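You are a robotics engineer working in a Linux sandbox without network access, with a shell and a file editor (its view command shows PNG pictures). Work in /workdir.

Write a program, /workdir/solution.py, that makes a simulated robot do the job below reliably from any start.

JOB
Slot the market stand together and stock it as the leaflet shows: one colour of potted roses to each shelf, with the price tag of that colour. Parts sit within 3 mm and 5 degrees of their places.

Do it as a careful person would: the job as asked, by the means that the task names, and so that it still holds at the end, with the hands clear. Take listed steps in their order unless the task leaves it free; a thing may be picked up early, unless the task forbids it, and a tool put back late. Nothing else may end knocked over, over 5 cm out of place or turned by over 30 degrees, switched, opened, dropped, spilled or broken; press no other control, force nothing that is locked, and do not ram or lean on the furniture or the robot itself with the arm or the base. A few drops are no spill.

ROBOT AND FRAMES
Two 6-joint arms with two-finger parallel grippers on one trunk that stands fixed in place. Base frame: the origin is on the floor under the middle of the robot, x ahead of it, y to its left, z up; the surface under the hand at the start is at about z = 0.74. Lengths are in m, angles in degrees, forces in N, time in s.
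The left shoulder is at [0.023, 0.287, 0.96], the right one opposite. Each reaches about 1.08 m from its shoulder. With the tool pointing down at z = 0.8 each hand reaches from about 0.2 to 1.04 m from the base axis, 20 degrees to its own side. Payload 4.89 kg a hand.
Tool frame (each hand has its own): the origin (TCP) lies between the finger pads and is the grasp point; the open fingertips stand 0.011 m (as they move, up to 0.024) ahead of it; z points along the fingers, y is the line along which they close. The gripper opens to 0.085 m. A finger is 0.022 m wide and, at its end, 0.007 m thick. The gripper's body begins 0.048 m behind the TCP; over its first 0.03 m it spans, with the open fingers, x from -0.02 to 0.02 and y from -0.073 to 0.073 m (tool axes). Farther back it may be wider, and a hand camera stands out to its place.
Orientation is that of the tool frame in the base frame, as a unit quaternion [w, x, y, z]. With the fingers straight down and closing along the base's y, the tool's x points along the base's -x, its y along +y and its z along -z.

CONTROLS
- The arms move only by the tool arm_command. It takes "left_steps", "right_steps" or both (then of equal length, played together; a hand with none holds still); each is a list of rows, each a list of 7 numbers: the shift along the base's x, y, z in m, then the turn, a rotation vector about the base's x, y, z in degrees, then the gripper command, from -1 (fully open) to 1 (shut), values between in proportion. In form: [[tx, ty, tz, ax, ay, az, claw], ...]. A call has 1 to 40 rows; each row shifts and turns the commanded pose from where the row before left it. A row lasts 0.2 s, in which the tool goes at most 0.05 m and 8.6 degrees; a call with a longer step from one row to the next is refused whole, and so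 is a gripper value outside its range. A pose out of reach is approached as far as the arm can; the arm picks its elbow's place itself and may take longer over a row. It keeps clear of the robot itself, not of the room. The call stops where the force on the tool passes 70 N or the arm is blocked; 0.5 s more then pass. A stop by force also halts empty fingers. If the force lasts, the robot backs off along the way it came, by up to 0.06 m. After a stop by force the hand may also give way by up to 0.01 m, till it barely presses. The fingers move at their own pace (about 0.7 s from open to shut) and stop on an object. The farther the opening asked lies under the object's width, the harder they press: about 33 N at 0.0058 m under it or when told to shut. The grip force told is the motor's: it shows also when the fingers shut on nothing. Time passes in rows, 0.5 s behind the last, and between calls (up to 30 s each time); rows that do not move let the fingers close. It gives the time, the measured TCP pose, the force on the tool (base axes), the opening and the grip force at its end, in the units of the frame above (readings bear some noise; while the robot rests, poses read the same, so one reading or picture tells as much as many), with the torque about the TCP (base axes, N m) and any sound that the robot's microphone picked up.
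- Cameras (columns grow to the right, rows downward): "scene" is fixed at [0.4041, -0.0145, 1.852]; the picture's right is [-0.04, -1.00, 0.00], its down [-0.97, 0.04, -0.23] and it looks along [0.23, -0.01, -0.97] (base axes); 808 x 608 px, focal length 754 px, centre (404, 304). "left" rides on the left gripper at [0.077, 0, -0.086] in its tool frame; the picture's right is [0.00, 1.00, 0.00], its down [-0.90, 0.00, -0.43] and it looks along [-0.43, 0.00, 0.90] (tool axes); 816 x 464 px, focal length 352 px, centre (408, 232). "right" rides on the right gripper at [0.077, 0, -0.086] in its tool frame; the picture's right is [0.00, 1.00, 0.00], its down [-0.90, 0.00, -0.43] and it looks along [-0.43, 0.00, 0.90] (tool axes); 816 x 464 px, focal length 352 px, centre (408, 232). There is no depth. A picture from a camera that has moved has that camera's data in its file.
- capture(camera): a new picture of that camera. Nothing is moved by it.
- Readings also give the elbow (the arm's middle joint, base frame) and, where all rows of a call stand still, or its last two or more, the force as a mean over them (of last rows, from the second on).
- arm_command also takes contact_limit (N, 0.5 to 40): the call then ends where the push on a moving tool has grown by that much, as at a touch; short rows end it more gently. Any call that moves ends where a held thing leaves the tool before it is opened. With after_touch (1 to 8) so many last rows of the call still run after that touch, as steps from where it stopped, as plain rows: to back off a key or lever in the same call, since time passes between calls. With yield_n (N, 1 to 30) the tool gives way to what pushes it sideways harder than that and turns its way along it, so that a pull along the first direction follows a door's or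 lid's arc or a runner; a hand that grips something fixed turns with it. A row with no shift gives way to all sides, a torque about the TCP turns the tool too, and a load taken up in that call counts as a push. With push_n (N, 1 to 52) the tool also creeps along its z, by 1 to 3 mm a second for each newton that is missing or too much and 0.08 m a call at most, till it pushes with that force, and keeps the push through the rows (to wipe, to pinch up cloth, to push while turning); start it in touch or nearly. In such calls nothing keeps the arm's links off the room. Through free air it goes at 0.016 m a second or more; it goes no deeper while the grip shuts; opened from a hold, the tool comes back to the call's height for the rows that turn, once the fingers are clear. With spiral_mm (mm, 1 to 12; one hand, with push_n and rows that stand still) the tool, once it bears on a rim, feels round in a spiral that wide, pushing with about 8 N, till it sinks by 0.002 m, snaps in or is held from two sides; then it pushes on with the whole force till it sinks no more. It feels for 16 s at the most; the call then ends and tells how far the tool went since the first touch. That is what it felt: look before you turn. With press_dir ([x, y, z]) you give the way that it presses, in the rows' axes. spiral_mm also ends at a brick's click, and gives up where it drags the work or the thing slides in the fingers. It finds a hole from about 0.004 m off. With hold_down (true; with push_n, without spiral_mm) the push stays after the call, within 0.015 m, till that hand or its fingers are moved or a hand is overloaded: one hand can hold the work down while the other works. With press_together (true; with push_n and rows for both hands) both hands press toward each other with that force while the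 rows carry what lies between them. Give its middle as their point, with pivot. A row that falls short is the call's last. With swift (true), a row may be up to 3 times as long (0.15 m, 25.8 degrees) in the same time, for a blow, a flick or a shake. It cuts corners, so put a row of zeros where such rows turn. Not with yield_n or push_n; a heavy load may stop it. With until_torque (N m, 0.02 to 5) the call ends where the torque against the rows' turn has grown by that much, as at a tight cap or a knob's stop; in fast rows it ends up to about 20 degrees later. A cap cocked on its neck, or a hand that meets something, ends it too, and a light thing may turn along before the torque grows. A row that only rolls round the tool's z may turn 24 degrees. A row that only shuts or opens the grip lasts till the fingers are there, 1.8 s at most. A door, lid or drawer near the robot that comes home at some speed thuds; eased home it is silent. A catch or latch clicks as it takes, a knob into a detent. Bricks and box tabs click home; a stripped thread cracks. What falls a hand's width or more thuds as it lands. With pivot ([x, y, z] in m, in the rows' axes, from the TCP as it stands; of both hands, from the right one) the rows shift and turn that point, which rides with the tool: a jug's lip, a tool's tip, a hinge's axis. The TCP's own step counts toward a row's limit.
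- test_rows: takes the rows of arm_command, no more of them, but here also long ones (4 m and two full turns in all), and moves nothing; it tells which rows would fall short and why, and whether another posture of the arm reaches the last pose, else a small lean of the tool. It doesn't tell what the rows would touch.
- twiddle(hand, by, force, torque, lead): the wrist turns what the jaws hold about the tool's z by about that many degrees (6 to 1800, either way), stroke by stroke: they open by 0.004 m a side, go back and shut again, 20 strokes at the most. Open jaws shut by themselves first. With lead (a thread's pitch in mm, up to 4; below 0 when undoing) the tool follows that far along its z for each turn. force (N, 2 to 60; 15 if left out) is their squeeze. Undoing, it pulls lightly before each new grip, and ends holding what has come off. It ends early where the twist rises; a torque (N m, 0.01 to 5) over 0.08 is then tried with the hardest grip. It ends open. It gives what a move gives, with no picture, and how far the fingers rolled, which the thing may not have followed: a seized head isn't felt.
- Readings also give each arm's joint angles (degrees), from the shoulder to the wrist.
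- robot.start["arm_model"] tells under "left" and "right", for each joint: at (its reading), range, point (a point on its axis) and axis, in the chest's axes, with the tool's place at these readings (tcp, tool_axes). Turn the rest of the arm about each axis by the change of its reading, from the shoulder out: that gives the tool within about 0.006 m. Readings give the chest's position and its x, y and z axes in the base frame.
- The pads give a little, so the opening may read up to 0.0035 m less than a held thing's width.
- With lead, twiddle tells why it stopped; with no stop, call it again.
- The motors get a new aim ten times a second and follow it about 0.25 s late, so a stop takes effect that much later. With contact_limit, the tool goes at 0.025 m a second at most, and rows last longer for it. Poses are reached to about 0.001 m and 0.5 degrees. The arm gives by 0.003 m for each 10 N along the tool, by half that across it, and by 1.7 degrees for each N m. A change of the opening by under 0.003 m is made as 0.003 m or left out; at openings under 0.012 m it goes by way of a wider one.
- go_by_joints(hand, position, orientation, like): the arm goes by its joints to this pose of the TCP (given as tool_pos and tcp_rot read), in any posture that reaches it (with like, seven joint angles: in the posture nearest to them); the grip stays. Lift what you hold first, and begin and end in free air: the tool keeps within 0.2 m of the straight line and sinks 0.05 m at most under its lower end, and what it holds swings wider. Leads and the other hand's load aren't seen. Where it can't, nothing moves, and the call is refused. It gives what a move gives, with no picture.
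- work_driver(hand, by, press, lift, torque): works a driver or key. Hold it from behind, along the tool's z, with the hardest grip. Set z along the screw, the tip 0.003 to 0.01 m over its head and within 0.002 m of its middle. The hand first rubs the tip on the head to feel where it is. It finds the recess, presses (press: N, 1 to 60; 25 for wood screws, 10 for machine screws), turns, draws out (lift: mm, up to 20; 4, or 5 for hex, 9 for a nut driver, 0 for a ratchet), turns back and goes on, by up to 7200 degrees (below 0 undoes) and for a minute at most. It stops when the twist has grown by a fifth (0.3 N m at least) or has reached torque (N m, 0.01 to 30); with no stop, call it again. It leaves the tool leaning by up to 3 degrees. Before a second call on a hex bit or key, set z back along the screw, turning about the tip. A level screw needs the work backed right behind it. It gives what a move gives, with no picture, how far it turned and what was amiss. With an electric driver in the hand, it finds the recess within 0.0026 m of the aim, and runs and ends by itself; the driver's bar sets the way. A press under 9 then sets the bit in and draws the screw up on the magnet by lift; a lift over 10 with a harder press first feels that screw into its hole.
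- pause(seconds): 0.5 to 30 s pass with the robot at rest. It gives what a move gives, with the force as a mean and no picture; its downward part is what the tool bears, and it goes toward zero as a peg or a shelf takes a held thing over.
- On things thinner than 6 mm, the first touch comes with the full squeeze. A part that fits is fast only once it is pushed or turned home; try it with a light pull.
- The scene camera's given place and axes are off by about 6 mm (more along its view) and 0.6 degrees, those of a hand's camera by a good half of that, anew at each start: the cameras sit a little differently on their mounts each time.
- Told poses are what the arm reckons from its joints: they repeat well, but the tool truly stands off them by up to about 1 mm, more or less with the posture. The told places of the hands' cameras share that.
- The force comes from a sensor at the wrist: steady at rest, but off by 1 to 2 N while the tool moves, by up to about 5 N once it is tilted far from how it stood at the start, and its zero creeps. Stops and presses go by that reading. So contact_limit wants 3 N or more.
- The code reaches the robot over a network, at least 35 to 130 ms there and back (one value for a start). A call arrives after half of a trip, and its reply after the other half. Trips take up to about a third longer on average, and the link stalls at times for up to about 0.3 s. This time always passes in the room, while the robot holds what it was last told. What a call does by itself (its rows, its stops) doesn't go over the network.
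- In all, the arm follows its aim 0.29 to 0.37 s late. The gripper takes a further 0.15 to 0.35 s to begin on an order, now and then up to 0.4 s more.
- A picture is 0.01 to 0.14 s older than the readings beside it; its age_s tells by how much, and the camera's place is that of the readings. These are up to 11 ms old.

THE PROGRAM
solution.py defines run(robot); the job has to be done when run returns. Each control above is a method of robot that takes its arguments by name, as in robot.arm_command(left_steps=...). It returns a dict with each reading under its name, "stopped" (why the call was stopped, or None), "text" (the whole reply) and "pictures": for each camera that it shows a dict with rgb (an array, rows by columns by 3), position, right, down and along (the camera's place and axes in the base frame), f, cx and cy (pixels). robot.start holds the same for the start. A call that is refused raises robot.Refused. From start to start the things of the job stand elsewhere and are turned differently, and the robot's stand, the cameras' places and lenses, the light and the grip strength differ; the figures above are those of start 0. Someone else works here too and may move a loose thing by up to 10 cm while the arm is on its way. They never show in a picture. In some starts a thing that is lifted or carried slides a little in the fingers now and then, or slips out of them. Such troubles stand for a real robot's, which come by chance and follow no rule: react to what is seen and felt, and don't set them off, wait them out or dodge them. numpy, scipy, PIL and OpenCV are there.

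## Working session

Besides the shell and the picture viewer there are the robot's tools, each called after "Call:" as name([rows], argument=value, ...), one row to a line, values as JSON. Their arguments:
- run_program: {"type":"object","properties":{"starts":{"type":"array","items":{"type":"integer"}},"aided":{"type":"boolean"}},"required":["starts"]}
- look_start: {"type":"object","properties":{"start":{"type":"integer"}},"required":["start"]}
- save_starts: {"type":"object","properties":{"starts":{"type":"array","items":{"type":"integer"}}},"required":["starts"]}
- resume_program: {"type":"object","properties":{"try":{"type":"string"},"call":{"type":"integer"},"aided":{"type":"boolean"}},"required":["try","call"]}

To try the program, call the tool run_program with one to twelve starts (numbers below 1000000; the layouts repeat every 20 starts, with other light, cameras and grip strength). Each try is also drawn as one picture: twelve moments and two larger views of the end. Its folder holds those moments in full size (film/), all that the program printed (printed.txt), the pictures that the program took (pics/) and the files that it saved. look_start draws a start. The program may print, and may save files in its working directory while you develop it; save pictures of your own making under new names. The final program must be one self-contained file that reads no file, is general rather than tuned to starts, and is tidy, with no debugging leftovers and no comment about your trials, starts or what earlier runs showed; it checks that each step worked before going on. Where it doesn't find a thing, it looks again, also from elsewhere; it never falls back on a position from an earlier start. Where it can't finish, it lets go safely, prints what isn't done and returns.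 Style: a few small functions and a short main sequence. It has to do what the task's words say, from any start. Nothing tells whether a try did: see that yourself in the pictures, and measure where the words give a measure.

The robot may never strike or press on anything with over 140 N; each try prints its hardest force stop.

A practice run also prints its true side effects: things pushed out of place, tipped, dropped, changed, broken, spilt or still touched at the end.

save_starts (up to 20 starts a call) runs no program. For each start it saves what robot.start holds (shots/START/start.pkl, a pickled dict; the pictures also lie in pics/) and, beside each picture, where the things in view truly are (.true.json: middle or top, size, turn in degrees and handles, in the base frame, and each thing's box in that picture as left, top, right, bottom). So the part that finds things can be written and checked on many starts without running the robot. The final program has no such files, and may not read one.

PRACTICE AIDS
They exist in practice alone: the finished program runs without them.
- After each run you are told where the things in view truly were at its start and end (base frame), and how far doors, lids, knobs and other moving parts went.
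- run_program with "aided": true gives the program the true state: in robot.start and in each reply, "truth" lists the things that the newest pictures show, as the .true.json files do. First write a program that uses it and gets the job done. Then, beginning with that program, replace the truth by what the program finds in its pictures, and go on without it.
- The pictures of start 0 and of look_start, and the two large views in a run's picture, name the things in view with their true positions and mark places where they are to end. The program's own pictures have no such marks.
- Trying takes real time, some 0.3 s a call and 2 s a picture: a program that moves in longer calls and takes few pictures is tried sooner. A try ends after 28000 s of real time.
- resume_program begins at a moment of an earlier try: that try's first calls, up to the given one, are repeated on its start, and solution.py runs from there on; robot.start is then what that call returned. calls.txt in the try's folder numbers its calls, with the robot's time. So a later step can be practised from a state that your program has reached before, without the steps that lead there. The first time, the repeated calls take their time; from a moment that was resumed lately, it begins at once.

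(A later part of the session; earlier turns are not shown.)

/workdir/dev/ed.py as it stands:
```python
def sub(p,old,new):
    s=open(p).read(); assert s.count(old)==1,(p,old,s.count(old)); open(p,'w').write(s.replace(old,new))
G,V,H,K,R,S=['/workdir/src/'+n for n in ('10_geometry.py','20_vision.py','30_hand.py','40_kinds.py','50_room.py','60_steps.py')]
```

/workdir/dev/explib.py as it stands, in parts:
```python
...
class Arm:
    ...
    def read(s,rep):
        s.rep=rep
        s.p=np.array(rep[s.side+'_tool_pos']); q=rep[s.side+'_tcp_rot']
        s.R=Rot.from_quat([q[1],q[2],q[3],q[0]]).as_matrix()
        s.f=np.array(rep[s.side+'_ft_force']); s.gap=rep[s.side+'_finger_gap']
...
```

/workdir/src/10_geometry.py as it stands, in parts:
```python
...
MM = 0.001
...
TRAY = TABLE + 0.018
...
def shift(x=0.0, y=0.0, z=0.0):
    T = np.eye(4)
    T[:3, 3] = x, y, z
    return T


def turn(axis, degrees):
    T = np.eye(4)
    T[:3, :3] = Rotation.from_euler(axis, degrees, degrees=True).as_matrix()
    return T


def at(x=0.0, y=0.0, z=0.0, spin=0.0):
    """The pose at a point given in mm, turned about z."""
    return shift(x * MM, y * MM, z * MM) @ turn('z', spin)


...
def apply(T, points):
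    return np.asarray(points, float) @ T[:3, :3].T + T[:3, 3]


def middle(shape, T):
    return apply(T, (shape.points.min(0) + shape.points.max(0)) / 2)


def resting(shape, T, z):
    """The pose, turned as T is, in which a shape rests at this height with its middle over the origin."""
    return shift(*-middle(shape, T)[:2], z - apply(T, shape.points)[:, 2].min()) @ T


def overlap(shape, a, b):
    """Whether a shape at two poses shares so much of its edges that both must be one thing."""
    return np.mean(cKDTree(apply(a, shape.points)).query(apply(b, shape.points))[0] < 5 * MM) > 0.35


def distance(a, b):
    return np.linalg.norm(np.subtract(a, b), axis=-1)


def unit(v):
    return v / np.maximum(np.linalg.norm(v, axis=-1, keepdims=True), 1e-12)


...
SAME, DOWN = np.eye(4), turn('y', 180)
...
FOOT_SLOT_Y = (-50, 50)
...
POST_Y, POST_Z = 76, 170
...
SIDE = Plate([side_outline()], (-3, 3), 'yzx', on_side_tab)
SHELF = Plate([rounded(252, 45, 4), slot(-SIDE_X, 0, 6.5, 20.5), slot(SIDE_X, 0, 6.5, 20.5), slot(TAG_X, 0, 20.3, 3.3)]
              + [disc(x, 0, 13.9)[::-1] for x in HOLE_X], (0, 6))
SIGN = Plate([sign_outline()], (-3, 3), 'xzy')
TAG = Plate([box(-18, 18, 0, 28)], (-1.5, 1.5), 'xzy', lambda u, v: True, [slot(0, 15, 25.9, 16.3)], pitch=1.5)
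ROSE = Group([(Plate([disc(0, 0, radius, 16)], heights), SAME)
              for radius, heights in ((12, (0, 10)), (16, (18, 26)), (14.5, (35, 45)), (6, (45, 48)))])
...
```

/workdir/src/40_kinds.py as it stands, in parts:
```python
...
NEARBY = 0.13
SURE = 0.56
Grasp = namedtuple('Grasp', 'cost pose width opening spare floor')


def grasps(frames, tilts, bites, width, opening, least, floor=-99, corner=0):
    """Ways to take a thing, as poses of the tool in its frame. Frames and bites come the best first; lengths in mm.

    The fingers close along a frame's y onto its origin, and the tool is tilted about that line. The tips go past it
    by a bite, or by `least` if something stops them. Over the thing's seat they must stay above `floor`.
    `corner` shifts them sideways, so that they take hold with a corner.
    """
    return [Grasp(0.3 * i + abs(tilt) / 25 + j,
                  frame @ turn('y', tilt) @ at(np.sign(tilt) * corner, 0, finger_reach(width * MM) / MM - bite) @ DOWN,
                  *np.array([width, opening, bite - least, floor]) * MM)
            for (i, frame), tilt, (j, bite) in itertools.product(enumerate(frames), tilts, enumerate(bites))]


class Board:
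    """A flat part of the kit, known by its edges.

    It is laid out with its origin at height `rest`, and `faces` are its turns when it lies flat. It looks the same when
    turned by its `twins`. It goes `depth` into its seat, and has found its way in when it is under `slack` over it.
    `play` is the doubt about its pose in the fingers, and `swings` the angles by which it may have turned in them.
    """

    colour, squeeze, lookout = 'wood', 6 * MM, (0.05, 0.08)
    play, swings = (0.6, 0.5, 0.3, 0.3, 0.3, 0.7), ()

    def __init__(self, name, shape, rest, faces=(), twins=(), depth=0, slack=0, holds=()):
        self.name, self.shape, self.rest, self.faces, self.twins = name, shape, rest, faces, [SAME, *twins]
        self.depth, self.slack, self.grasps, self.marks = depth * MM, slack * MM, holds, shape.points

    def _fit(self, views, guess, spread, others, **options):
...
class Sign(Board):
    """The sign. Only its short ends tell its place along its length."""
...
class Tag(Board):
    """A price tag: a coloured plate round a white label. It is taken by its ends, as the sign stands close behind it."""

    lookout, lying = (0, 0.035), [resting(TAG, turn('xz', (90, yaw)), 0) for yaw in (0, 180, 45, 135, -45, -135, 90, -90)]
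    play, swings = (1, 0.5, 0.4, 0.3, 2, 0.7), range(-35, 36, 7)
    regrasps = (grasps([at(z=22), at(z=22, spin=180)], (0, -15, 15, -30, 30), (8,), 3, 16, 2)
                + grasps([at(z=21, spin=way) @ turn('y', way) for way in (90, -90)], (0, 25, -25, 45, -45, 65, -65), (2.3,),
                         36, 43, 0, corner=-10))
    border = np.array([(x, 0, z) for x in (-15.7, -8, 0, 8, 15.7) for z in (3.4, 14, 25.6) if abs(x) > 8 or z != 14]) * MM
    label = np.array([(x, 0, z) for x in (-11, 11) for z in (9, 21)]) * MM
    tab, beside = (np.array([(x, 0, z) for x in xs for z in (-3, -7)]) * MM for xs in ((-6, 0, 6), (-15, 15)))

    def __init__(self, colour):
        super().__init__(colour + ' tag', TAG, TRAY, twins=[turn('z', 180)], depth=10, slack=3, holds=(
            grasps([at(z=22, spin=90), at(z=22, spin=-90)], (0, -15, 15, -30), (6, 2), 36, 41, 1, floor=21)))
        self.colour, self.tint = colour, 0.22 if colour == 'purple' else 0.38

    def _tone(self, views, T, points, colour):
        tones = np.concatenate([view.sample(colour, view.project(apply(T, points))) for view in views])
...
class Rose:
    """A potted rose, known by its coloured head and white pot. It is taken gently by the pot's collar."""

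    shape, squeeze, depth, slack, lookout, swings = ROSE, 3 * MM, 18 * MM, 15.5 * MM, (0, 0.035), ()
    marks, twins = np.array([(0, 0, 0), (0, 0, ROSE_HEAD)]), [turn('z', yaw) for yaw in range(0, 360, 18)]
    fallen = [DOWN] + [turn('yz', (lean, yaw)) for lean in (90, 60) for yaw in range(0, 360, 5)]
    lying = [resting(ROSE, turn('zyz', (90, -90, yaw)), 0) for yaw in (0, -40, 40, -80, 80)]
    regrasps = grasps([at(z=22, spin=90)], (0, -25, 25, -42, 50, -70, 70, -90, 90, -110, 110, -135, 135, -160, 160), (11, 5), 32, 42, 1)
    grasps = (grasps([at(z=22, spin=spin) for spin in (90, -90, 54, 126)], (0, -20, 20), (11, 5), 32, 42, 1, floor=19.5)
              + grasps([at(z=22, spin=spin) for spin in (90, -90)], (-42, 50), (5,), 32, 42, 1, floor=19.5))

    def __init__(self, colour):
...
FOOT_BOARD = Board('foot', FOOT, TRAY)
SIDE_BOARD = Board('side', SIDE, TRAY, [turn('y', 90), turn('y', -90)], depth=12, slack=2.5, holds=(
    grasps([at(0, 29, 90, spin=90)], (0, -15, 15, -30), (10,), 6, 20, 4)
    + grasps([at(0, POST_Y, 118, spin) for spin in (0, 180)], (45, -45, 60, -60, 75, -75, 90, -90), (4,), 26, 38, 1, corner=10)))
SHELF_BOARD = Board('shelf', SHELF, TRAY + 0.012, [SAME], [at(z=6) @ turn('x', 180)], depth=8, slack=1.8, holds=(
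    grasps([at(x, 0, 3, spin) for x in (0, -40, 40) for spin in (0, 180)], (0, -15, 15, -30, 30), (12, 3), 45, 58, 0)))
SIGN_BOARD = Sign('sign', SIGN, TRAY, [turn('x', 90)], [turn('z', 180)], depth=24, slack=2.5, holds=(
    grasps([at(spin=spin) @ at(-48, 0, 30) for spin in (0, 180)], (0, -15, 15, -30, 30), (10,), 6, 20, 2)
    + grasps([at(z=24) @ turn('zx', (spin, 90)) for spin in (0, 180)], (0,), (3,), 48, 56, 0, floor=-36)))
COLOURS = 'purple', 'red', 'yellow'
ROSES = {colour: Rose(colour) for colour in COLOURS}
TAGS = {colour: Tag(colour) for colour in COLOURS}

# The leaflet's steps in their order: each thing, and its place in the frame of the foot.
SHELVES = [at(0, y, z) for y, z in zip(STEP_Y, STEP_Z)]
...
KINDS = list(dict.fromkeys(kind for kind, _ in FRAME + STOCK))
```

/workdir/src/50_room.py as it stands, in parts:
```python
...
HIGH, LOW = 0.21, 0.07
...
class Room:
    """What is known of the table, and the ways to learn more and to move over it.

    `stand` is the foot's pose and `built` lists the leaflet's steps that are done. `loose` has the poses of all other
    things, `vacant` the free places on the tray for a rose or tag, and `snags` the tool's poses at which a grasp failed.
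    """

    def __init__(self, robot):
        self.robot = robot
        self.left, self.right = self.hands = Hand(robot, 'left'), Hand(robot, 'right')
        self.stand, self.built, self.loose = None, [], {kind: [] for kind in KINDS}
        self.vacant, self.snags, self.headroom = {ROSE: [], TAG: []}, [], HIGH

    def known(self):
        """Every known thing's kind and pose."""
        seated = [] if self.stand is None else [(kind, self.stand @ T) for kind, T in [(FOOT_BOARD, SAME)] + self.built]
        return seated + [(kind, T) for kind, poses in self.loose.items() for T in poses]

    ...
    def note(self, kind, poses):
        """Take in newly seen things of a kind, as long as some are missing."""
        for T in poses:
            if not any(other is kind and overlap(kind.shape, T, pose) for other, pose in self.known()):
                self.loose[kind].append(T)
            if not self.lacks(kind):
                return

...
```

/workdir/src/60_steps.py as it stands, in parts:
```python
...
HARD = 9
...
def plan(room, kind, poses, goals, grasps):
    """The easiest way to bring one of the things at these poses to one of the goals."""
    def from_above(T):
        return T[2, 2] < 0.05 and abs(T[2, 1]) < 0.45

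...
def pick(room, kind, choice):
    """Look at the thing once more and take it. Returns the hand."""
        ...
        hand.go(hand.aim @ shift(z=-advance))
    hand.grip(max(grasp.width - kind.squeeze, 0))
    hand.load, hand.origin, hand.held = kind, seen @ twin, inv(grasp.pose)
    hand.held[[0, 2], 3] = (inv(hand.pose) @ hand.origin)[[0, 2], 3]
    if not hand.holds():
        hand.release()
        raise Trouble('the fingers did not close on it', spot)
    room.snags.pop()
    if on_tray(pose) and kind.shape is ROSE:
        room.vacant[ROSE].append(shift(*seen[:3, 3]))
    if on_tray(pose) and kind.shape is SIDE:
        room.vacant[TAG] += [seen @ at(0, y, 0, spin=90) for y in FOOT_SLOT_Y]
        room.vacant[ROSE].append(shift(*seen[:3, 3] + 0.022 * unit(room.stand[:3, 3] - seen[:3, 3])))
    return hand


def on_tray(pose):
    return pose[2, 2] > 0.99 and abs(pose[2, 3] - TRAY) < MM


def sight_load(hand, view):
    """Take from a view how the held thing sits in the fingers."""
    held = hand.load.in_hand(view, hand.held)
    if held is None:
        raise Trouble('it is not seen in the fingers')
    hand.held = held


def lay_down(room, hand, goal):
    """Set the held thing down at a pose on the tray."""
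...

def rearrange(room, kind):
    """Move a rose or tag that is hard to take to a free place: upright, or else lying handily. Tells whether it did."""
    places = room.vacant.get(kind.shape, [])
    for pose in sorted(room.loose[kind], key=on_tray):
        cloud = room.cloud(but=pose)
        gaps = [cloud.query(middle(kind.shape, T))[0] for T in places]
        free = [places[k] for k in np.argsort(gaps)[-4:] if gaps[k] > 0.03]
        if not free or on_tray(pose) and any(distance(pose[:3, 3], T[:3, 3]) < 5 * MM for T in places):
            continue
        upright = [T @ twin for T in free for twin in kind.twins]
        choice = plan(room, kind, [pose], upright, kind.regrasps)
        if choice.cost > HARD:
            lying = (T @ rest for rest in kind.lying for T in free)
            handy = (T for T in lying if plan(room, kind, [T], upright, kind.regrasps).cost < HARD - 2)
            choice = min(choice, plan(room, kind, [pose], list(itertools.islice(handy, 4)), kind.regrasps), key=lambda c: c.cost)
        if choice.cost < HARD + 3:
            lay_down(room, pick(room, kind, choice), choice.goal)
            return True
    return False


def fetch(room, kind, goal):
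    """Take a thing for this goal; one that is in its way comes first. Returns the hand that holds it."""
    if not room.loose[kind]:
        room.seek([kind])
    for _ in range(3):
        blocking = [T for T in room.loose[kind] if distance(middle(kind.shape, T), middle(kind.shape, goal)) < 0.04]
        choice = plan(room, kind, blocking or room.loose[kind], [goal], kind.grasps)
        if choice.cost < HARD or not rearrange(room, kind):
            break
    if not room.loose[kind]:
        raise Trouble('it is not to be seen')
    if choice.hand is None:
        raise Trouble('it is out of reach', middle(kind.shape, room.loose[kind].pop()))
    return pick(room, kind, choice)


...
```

```bash
cd /workdir; python3 - <<'E'
exec(open('/workdir/dev/ed.py').read())
sub(K,"""    It is laid out with its origin at height `rest`, and `faces` are its turns when it lies flat. It looks the same when
    turned by its `twins`. It goes `depth` into its seat, and has found its way in when it is under `slack` over it.
    `play` is the doubt about its pose in the fingers, and `swings` the angles by which it may have turned in them.
""","""    It is laid out with its origin at height `rest`, and `faces` are its turns when it lies flat. It looks the same when
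    turned by its `twins`. It goes `depth` into its seat, and has found its way in when it is under `slack` over it.
    `grasps` serve to set it in, and `regrasps` to move it to where one of those can be had.
    `play` is the doubt about its pose in the fingers, and `swings` the angles by which it may have turned in them.
""")
sub(K,"""    def __init__(self, name, shape, rest, faces=(), twins=(), depth=0, slack=0, holds=()):
        self.name, self.shape, self.rest, self.faces, self.twins = name, shape, rest, faces, [SAME, *twins]
        self.depth, self.slack, self.grasps, self.marks = depth * MM, slack * MM, holds, shape.points
""","""    def __init__(self, name, shape, rest, faces=(), twins=(), depth=0, slack=0, holds=(), regrasps=()):
        self.name, self.shape, self.rest, self.faces, self.twins = name, shape, rest, faces, [SAME, *twins]
        self.depth, self.slack, self.marks, self.grasps, self.regrasps = depth * MM, slack * MM, shape.points, holds, regrasps
        self.lying = [resting(shape, turn('z', yaw) @ face, 0) for yaw in (0, 180, 45, 135, -45, -135, 90, -90) for face in faces]
""")
sub(K,"""    lookout, lying = (0, 0.035), [resting(TAG, turn('xz', (90, yaw)), 0) for yaw in (0, 180, 45, 135, -45, -135, 90, -90)]
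    play, swings = (1, 0.5, 0.4, 0.3, 2, 0.7), range(-35, 36, 7)
    regrasps = (grasps([at(z=22), at(z=22, spin=180)], (0, -15, 15, -30, 30), (8,), 3, 16, 2)
                + grasps([at(z=21, spin=way) @ turn('y', way) for way in (90, -90)], (0, 25, -25, 45, -45, 65, -65), (2.3,),
                         36, 43, 0, corner=-10))
""","""    lookout, play, swings = (0, 0.035), (1, 0.5, 0.4, 0.3, 2, 0.7), range(-35, 36, 7)
""")
sub(K,"""        super().__init__(colour + ' tag', TAG, TRAY, twins=[turn('z', 180)], depth=10, slack=3, holds=(
            grasps([at(z=22, spin=90), at(z=22, spin=-90)], (0, -15, 15, -30), (6, 2), 36, 41, 1, floor=21)))
""","""        super().__init__(
            colour + ' tag', TAG, TRAY, [turn('x', 90)], [turn('z', 180)], depth=10, slack=3,
            holds=grasps([at(z=22, spin=90), at(z=22, spin=-90)], (0, -15, 15, -30), (6, 2), 36, 41, 1, floor=21),
            regrasps=grasps([at(z=22), at(z=22, spin=180)], TILTS, (8,), 3, 16, 2) + flat_grasps(at(z=21, spin=90), 2.3, 36, 43))
""")
sub(K,"""def grasps(frames, tilts, bites, width, opening, least, floor=-99, corner=0):""","""def grasps(frames, tilts, bites, width, opening, least, floor=-99, corner=0):""")
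sub(K,"""    `corner` shifts them sideways, so that they take hold with a corner.
""","""    `corner` shifts tilted fingers sideways, so that they take hold with their lower corner.
""")
sub(K,"at(np.sign(tilt) * corner, 0,","at(-np.sign(tilt) * corner, 0,")
sub(K,"""

class Board:""","""

def flat_grasps(frame, bite, width, opening):
    \"\"\"Ways to take a board that lies on either face by two of its edges. The frame's x is across the board.\"\"\"
    frames = [frame @ turn('yz', (way, spin)) for way in (90, -90) for spin in (0,)]
    return grasps([frame @ turn('z', spin) @ turn('y', way) for way in (90, -90) for spin in (0, 180)],
                  (0, 25, -25, 45, -45, 65, -65), (bite,), width, opening, 0, corner=10)


class Board:""")
sub(K,"""    frames = [frame @ turn('yz', (way, spin)) for way in (90, -90) for spin in (0,)]
""","")
sub(K,"SURE = 0.56\n","SURE = 0.56\nTILTS = 0, -15, 15, -30, 30\n")
s=open(K).read()
a=s.index("SIDE_BOARD = Board("); b=s.index("COLOURS = ")
s=s[:a]+'''SIDE_BOARD = Board(
    'side', SIDE, TRAY, [turn('y', 90), turn('y', -90)], depth=12, slack=2.5,
    holds=grasps([at(0, 29, 90, spin=90)], (0, -15, 15, -30), (10,), 6, 20, 4),
    regrasps=flat_grasps(at(0, POST_Y, 118), 3.8, 26, 38))
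SHELF_BOARD = Board(
    'shelf', SHELF, TRAY + 0.012, [SAME], [at(z=6) @ turn('x', 180)], depth=8, slack=1.8,
    holds=grasps([at(x, 0, 3, spin) for x in (0, -40, 40) for spin in (0, 180)], TILTS, (12, 3), 45, 58, 0),
    regrasps=grasps([at(x, 0, 3, spin) for x in (0, -40, 40, -105, 105) for spin in (0, 180)], TILTS, (8, 3), 45, 52, 0))
SIGN_BOARD = Sign(
    'sign', SIGN, TRAY, [turn('x', 90)], [turn('z', 180)], depth=24, slack=2.5,
    holds=grasps([at(spin=spin) @ at(-48, 0, 30) for spin in (0, 180)], TILTS, (10,), 6, 20, 2)
    + grasps([at(z=24) @ turn('zx', (spin, 90)) for spin in (0, 180)], (0,), (3,), 48, 56, 0, floor=-36))
'''+s[b:]
open(K,'w').write(s)
sub(K,"    shape, squeeze, depth, slack, lookout, swings = ROSE, 3 * MM, 18 * MM, 15.5 * MM, (0, 0.035), ()","    shape, rest, squeeze, depth, slack, lookout, swings = ROSE, TRAY, 3 * MM, 18 * MM, 15.5 * MM, (0, 0.035), ()")

sub(R,"self.vacant, self.snags, self.headroom = {ROSE: [], TAG: []}, [], HIGH","self.vacant, self.snags, self.headroom = {kind.shape: [] for kind in KINDS}, [], HIGH")
sub(R,"`vacant` the free places on the tray for a rose or tag,","`vacant` the free places on the trays for each shape,")
sub(R,"if not any(other is kind and overlap(kind.shape, T, pose) for other, pose in self.known()):","if not any(other.colour == kind.colour and overlap(kind.shape, T, other.shape, pose) for other, pose in self.known()):")
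sub(G,'''def overlap(shape, a, b):
    """Whether a shape at two poses shares so much of its edges that both must be one thing."""
    return np.mean(cKDTree(apply(a, shape.points)).query(apply(b, shape.points))[0] < 5 * MM) > 0.35''','''def overlap(shape, T, other, pose):
    """Whether a shape shares so much of its edges with another that both must be one thing."""
    return np.mean(cKDTree(apply(pose, other.points)).query(apply(T, shape.points))[0] < 5 * MM) > 0.35''')
sub(S,"return T[2, 2] < 0.05 and abs(T[2, 1]) < 0.45","return T[2, 2] < 0.05 and abs(T[2, 1]) < 0.6")
s=open(S).read()
a=s.index("    if on_tray(pose) and kind.shape is ROSE:"); b=s.index("def sight_load")
s=s[:a]+'''    if laid_out(kind, pose):
        vacate(room, kind, seen)
    return hand


def laid_out(kind, pose):
    return pose[2, 2] > 0.99 and abs(pose[2, 3] - kind.rest) < MM


def vacate(room, kind, pose):
    """Note the places that a thing has left free. A side's slots take it either way round, and they also take tags."""
    if kind is SIDE_BOARD:
        room.vacant[SIDE] += [pose, pose @ at(spin=180)]
        room.vacant[TAG] += [pose @ at(0, y, 0, spin=90) for y in FOOT_SLOT_Y]
        room.vacant[ROSE].append(shift(*pose[:3, 3] + 0.022 * unit(room.stand[:3, 3] - pose[:3, 3])))
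    elif kind.shape is not TAG:
        room.vacant[kind.shape].append(pose)


'''+s[b:]
a=s.index("def rearrange"); b=s.index("def fetch")
s=s[:a]+'''def rearrange(room, kind):
    """Move a thing that is hard to take to a free place: upright, or else lying handily. Tells whether it did."""
    places = room.vacant[kind.shape]
    for pose in sorted(room.loose[kind], key=lambda T: laid_out(kind, T)):
        cloud = room.cloud(but=pose)
        gaps = [cloud.query(middle(kind.shape, T))[0] for T in places]
        free = [places[k] for k in np.argsort(gaps)[-4:] if gaps[k] > 0.03]
        if not free or laid_out(kind, pose) and any(distance(pose[:3, 3], T[:3, 3]) < 5 * MM for T in places):
            continue
        upright = [T @ twin for T in free for twin in kind.twins]
        choice = plan(room, kind, [pose], upright, kind.regrasps)
        if choice.cost > HARD:
            lying = (T @ rest for rest in kind.lying for T in ([room.stand @ at(20)] if kind is SIDE_BOARD else free))
            handy = (T for T in lying if plan(room, kind, [T], upright, kind.regrasps).cost < HARD - 2)
            choice = min(choice, plan(room, kind, [pose], list(itertools.islice(handy, 4)), kind.regrasps), key=lambda c: c.cost)
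        if choice.cost < HARD + 3:
            lay_down(room, pick(room, kind, choice), choice.goal)
            return True
    return False


'''+s[b:]
open(S,'w').write(s)
E
grep -n "on_tray\|vacant" dev/*.py | cut -c1-140; grep -n "def flat_grasps" -A5 src/40_kinds.py
```

```text
dev/t14.py:32:    if on_tray(ch.pose) and kind.shape is ROSE: room.vacant[ROSE].append(shift(*ch.pose[:3,3]))
dev/t14.py:33:    if on_tray(ch.pose) and kind.shape is SIDE: room.vacant[TAG]+=[ch.pose@at(0,y,0,spin=90) for y in FOOT_SLOT_Y]; room.vacan
dev/t32.py:6:    if on_tray(ch.pose) and kind.shape is ROSE: room.vacant[ROSE].append(shift(*ch.pose[:3,3]))
dev/t32.py:7:    if on_tray(ch.pose) and kind.shape is SIDE: room.vacant[TAG]+=[ch.pose@at(0,y,0,spin=90) for y in FOOT_SLOT_Y]; room.vacant
dev/t33.py:6:    if on_tray(ch.pose) and kind.shape is SIDE: room.vacant[TAG]+=[ch.pose@at(0,y,0,spin=90) for y in FOOT_SLOT_Y]
dev/t33.py:22:            print(s,kind.name[0],*['%s %s |'%(n,' '.join('%2.0f'%best(room,kind,goals,g) for _,g in GG)) for n,goals,GG in (('
dev/t34.py:6:    if on_tray(ch.pose) and kind.shape is SIDE: room.vacant[TAG]+=[ch.pose@at(0,y,0,spin=90) for y in FOOT_SLOT_Y]
dev/t40.py:31:    t=time.time(); k0=len(room.loose[kind]); room.rescan(views,spot,[kind]); found=room.loose[kind][k0:] if kind.shape is not 
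dev/t42.py:6:T=[T for T in room.loose[kind] if not on_tray(T)][0]; cloud=room.cloud(but=T); print(mm6(T))
dev/trace.py:50:            vacant=(room.vacant[ROSE],room.vacant[TAG]),snags=room.snags,
dev/trace.py:89:    room.vacant={ROSE:st['vacant'][0],TAG:st['vacant'][1]}; room.snags=st['snags']; room.headroom=LOW
dev/vt.py:84:    room.vacant={ROSE:st['vacant'][0],TAG:st['vacant'][1]}; room.snags=st['snags']; room.headroom=LOW
25:def flat_grasps(frame, bite, width, opening):
26-    """Ways to take a board that lies on either face by two of its edges. The frame's x is across the board."""
27-    return grasps([frame @ turn('z', spin) @ turn('y', way) for way in (90, -90) for spin in (0, 180)],
28-                  (0, 25, -25, 45, -45, 65, -65), (bite,), width, opening, 0, corner=10)
29-
30-
```

```bash
cd /workdir && ls dev src && wc -l src/*.py && cat dev/build.sh && cat dev/drops.py
```

```text
dev:
build.sh
calib_014_start0.pkl
calib_014_start13.pkl
calib_014_start15.pkl
calib_014_start2.pkl
calib_014_start3.pkl
calib_014_start8.pkl
calib_015_start5.pkl
drops.py
ed.py
explib.py
feet.py
lg.sh
sh.py
sheet.py
sheet_scene_0.png
sheet_scene_1.png
sheet_scene_2.png
sheet_scene_3.png
slides.py
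sum.sh
t1.py
t10.py
t11.py
t12.py
t13.py
t14.py
t15.py
t16.py
t17.py
t18.py
t19.py
t2.py
t20.py
t21.py
t22.py
t23.py
t24.py
t25.py
t26.py
t27.py
t28.py
t3.py
t30.py
t31.py
t32.py
t33.py
t34.py
t35.py
t36.py
t37.py
t38.py
t39.py
t4.py
t40.py
t41.py
t42.py
t5.py
t6.py
t7.py
t8.py
t9.py
tags.py
tr.py
trace.py
util.py
v.png
v1.png
v2.png
vt.py
x1.py
x2.py
x21.py
x3.py
x4.py
x5.py
x6.py
xlib.py

src:
10_geometry.py
20_vision.py
30_hand.py
40_kinds.py
50_room.py
60_steps.py
  234 src/10_geometry.py
  321 src/20_vision.py
  178 src/30_hand.py
  270 src/40_kinds.py
  217 src/50_room.py
  322 src/60_steps.py
 1542 total
#!/bin/bash
# build.sh [extra files]: solution.py = src/*.py + extras
cd /workdir; cat src/*.py "$@" > solution.py; python3 -c "import ast;ast.parse(open('solution.py').read())"

# ======== dev: forced drops by layout
_PLAN={12:{7:[(0.1,.1)],10:[(0.5,.1)]},14:{0:[(0.0,.1)]},18:{11:[(0.3,.1)],14:[(0.9,.1)]},19:{1:[(0.5,.1)]},
       1:{6:[(1.0,.1)]},2:{15:[(0.0,.1)],6:[(0.0,.1)]},3:{5:[(0.0,.1)]},4:{11:[(0.5,.1)],3:[(0.5,.1)]},5:{5:[(0.5,.1)]},
       11:{7:[(1.0,.1)],14:[(0.2,.1)]},15:{0:[(0.9,.1)]},17:{15:[(0.9,.1)],4:[(1.0,.1)]}}
_run2=run
def run(robot):
    f=[t for t in robot.start['truth'] if t['name']=='stand foot'][0]['centre'][:2]
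    k=min(_FEET,key=lambda k:distance(_FEET[k],f)); _DROP.update(_PLAN.get(k,{})); P('layout',k,_DROP)
    _run2(robot)
```

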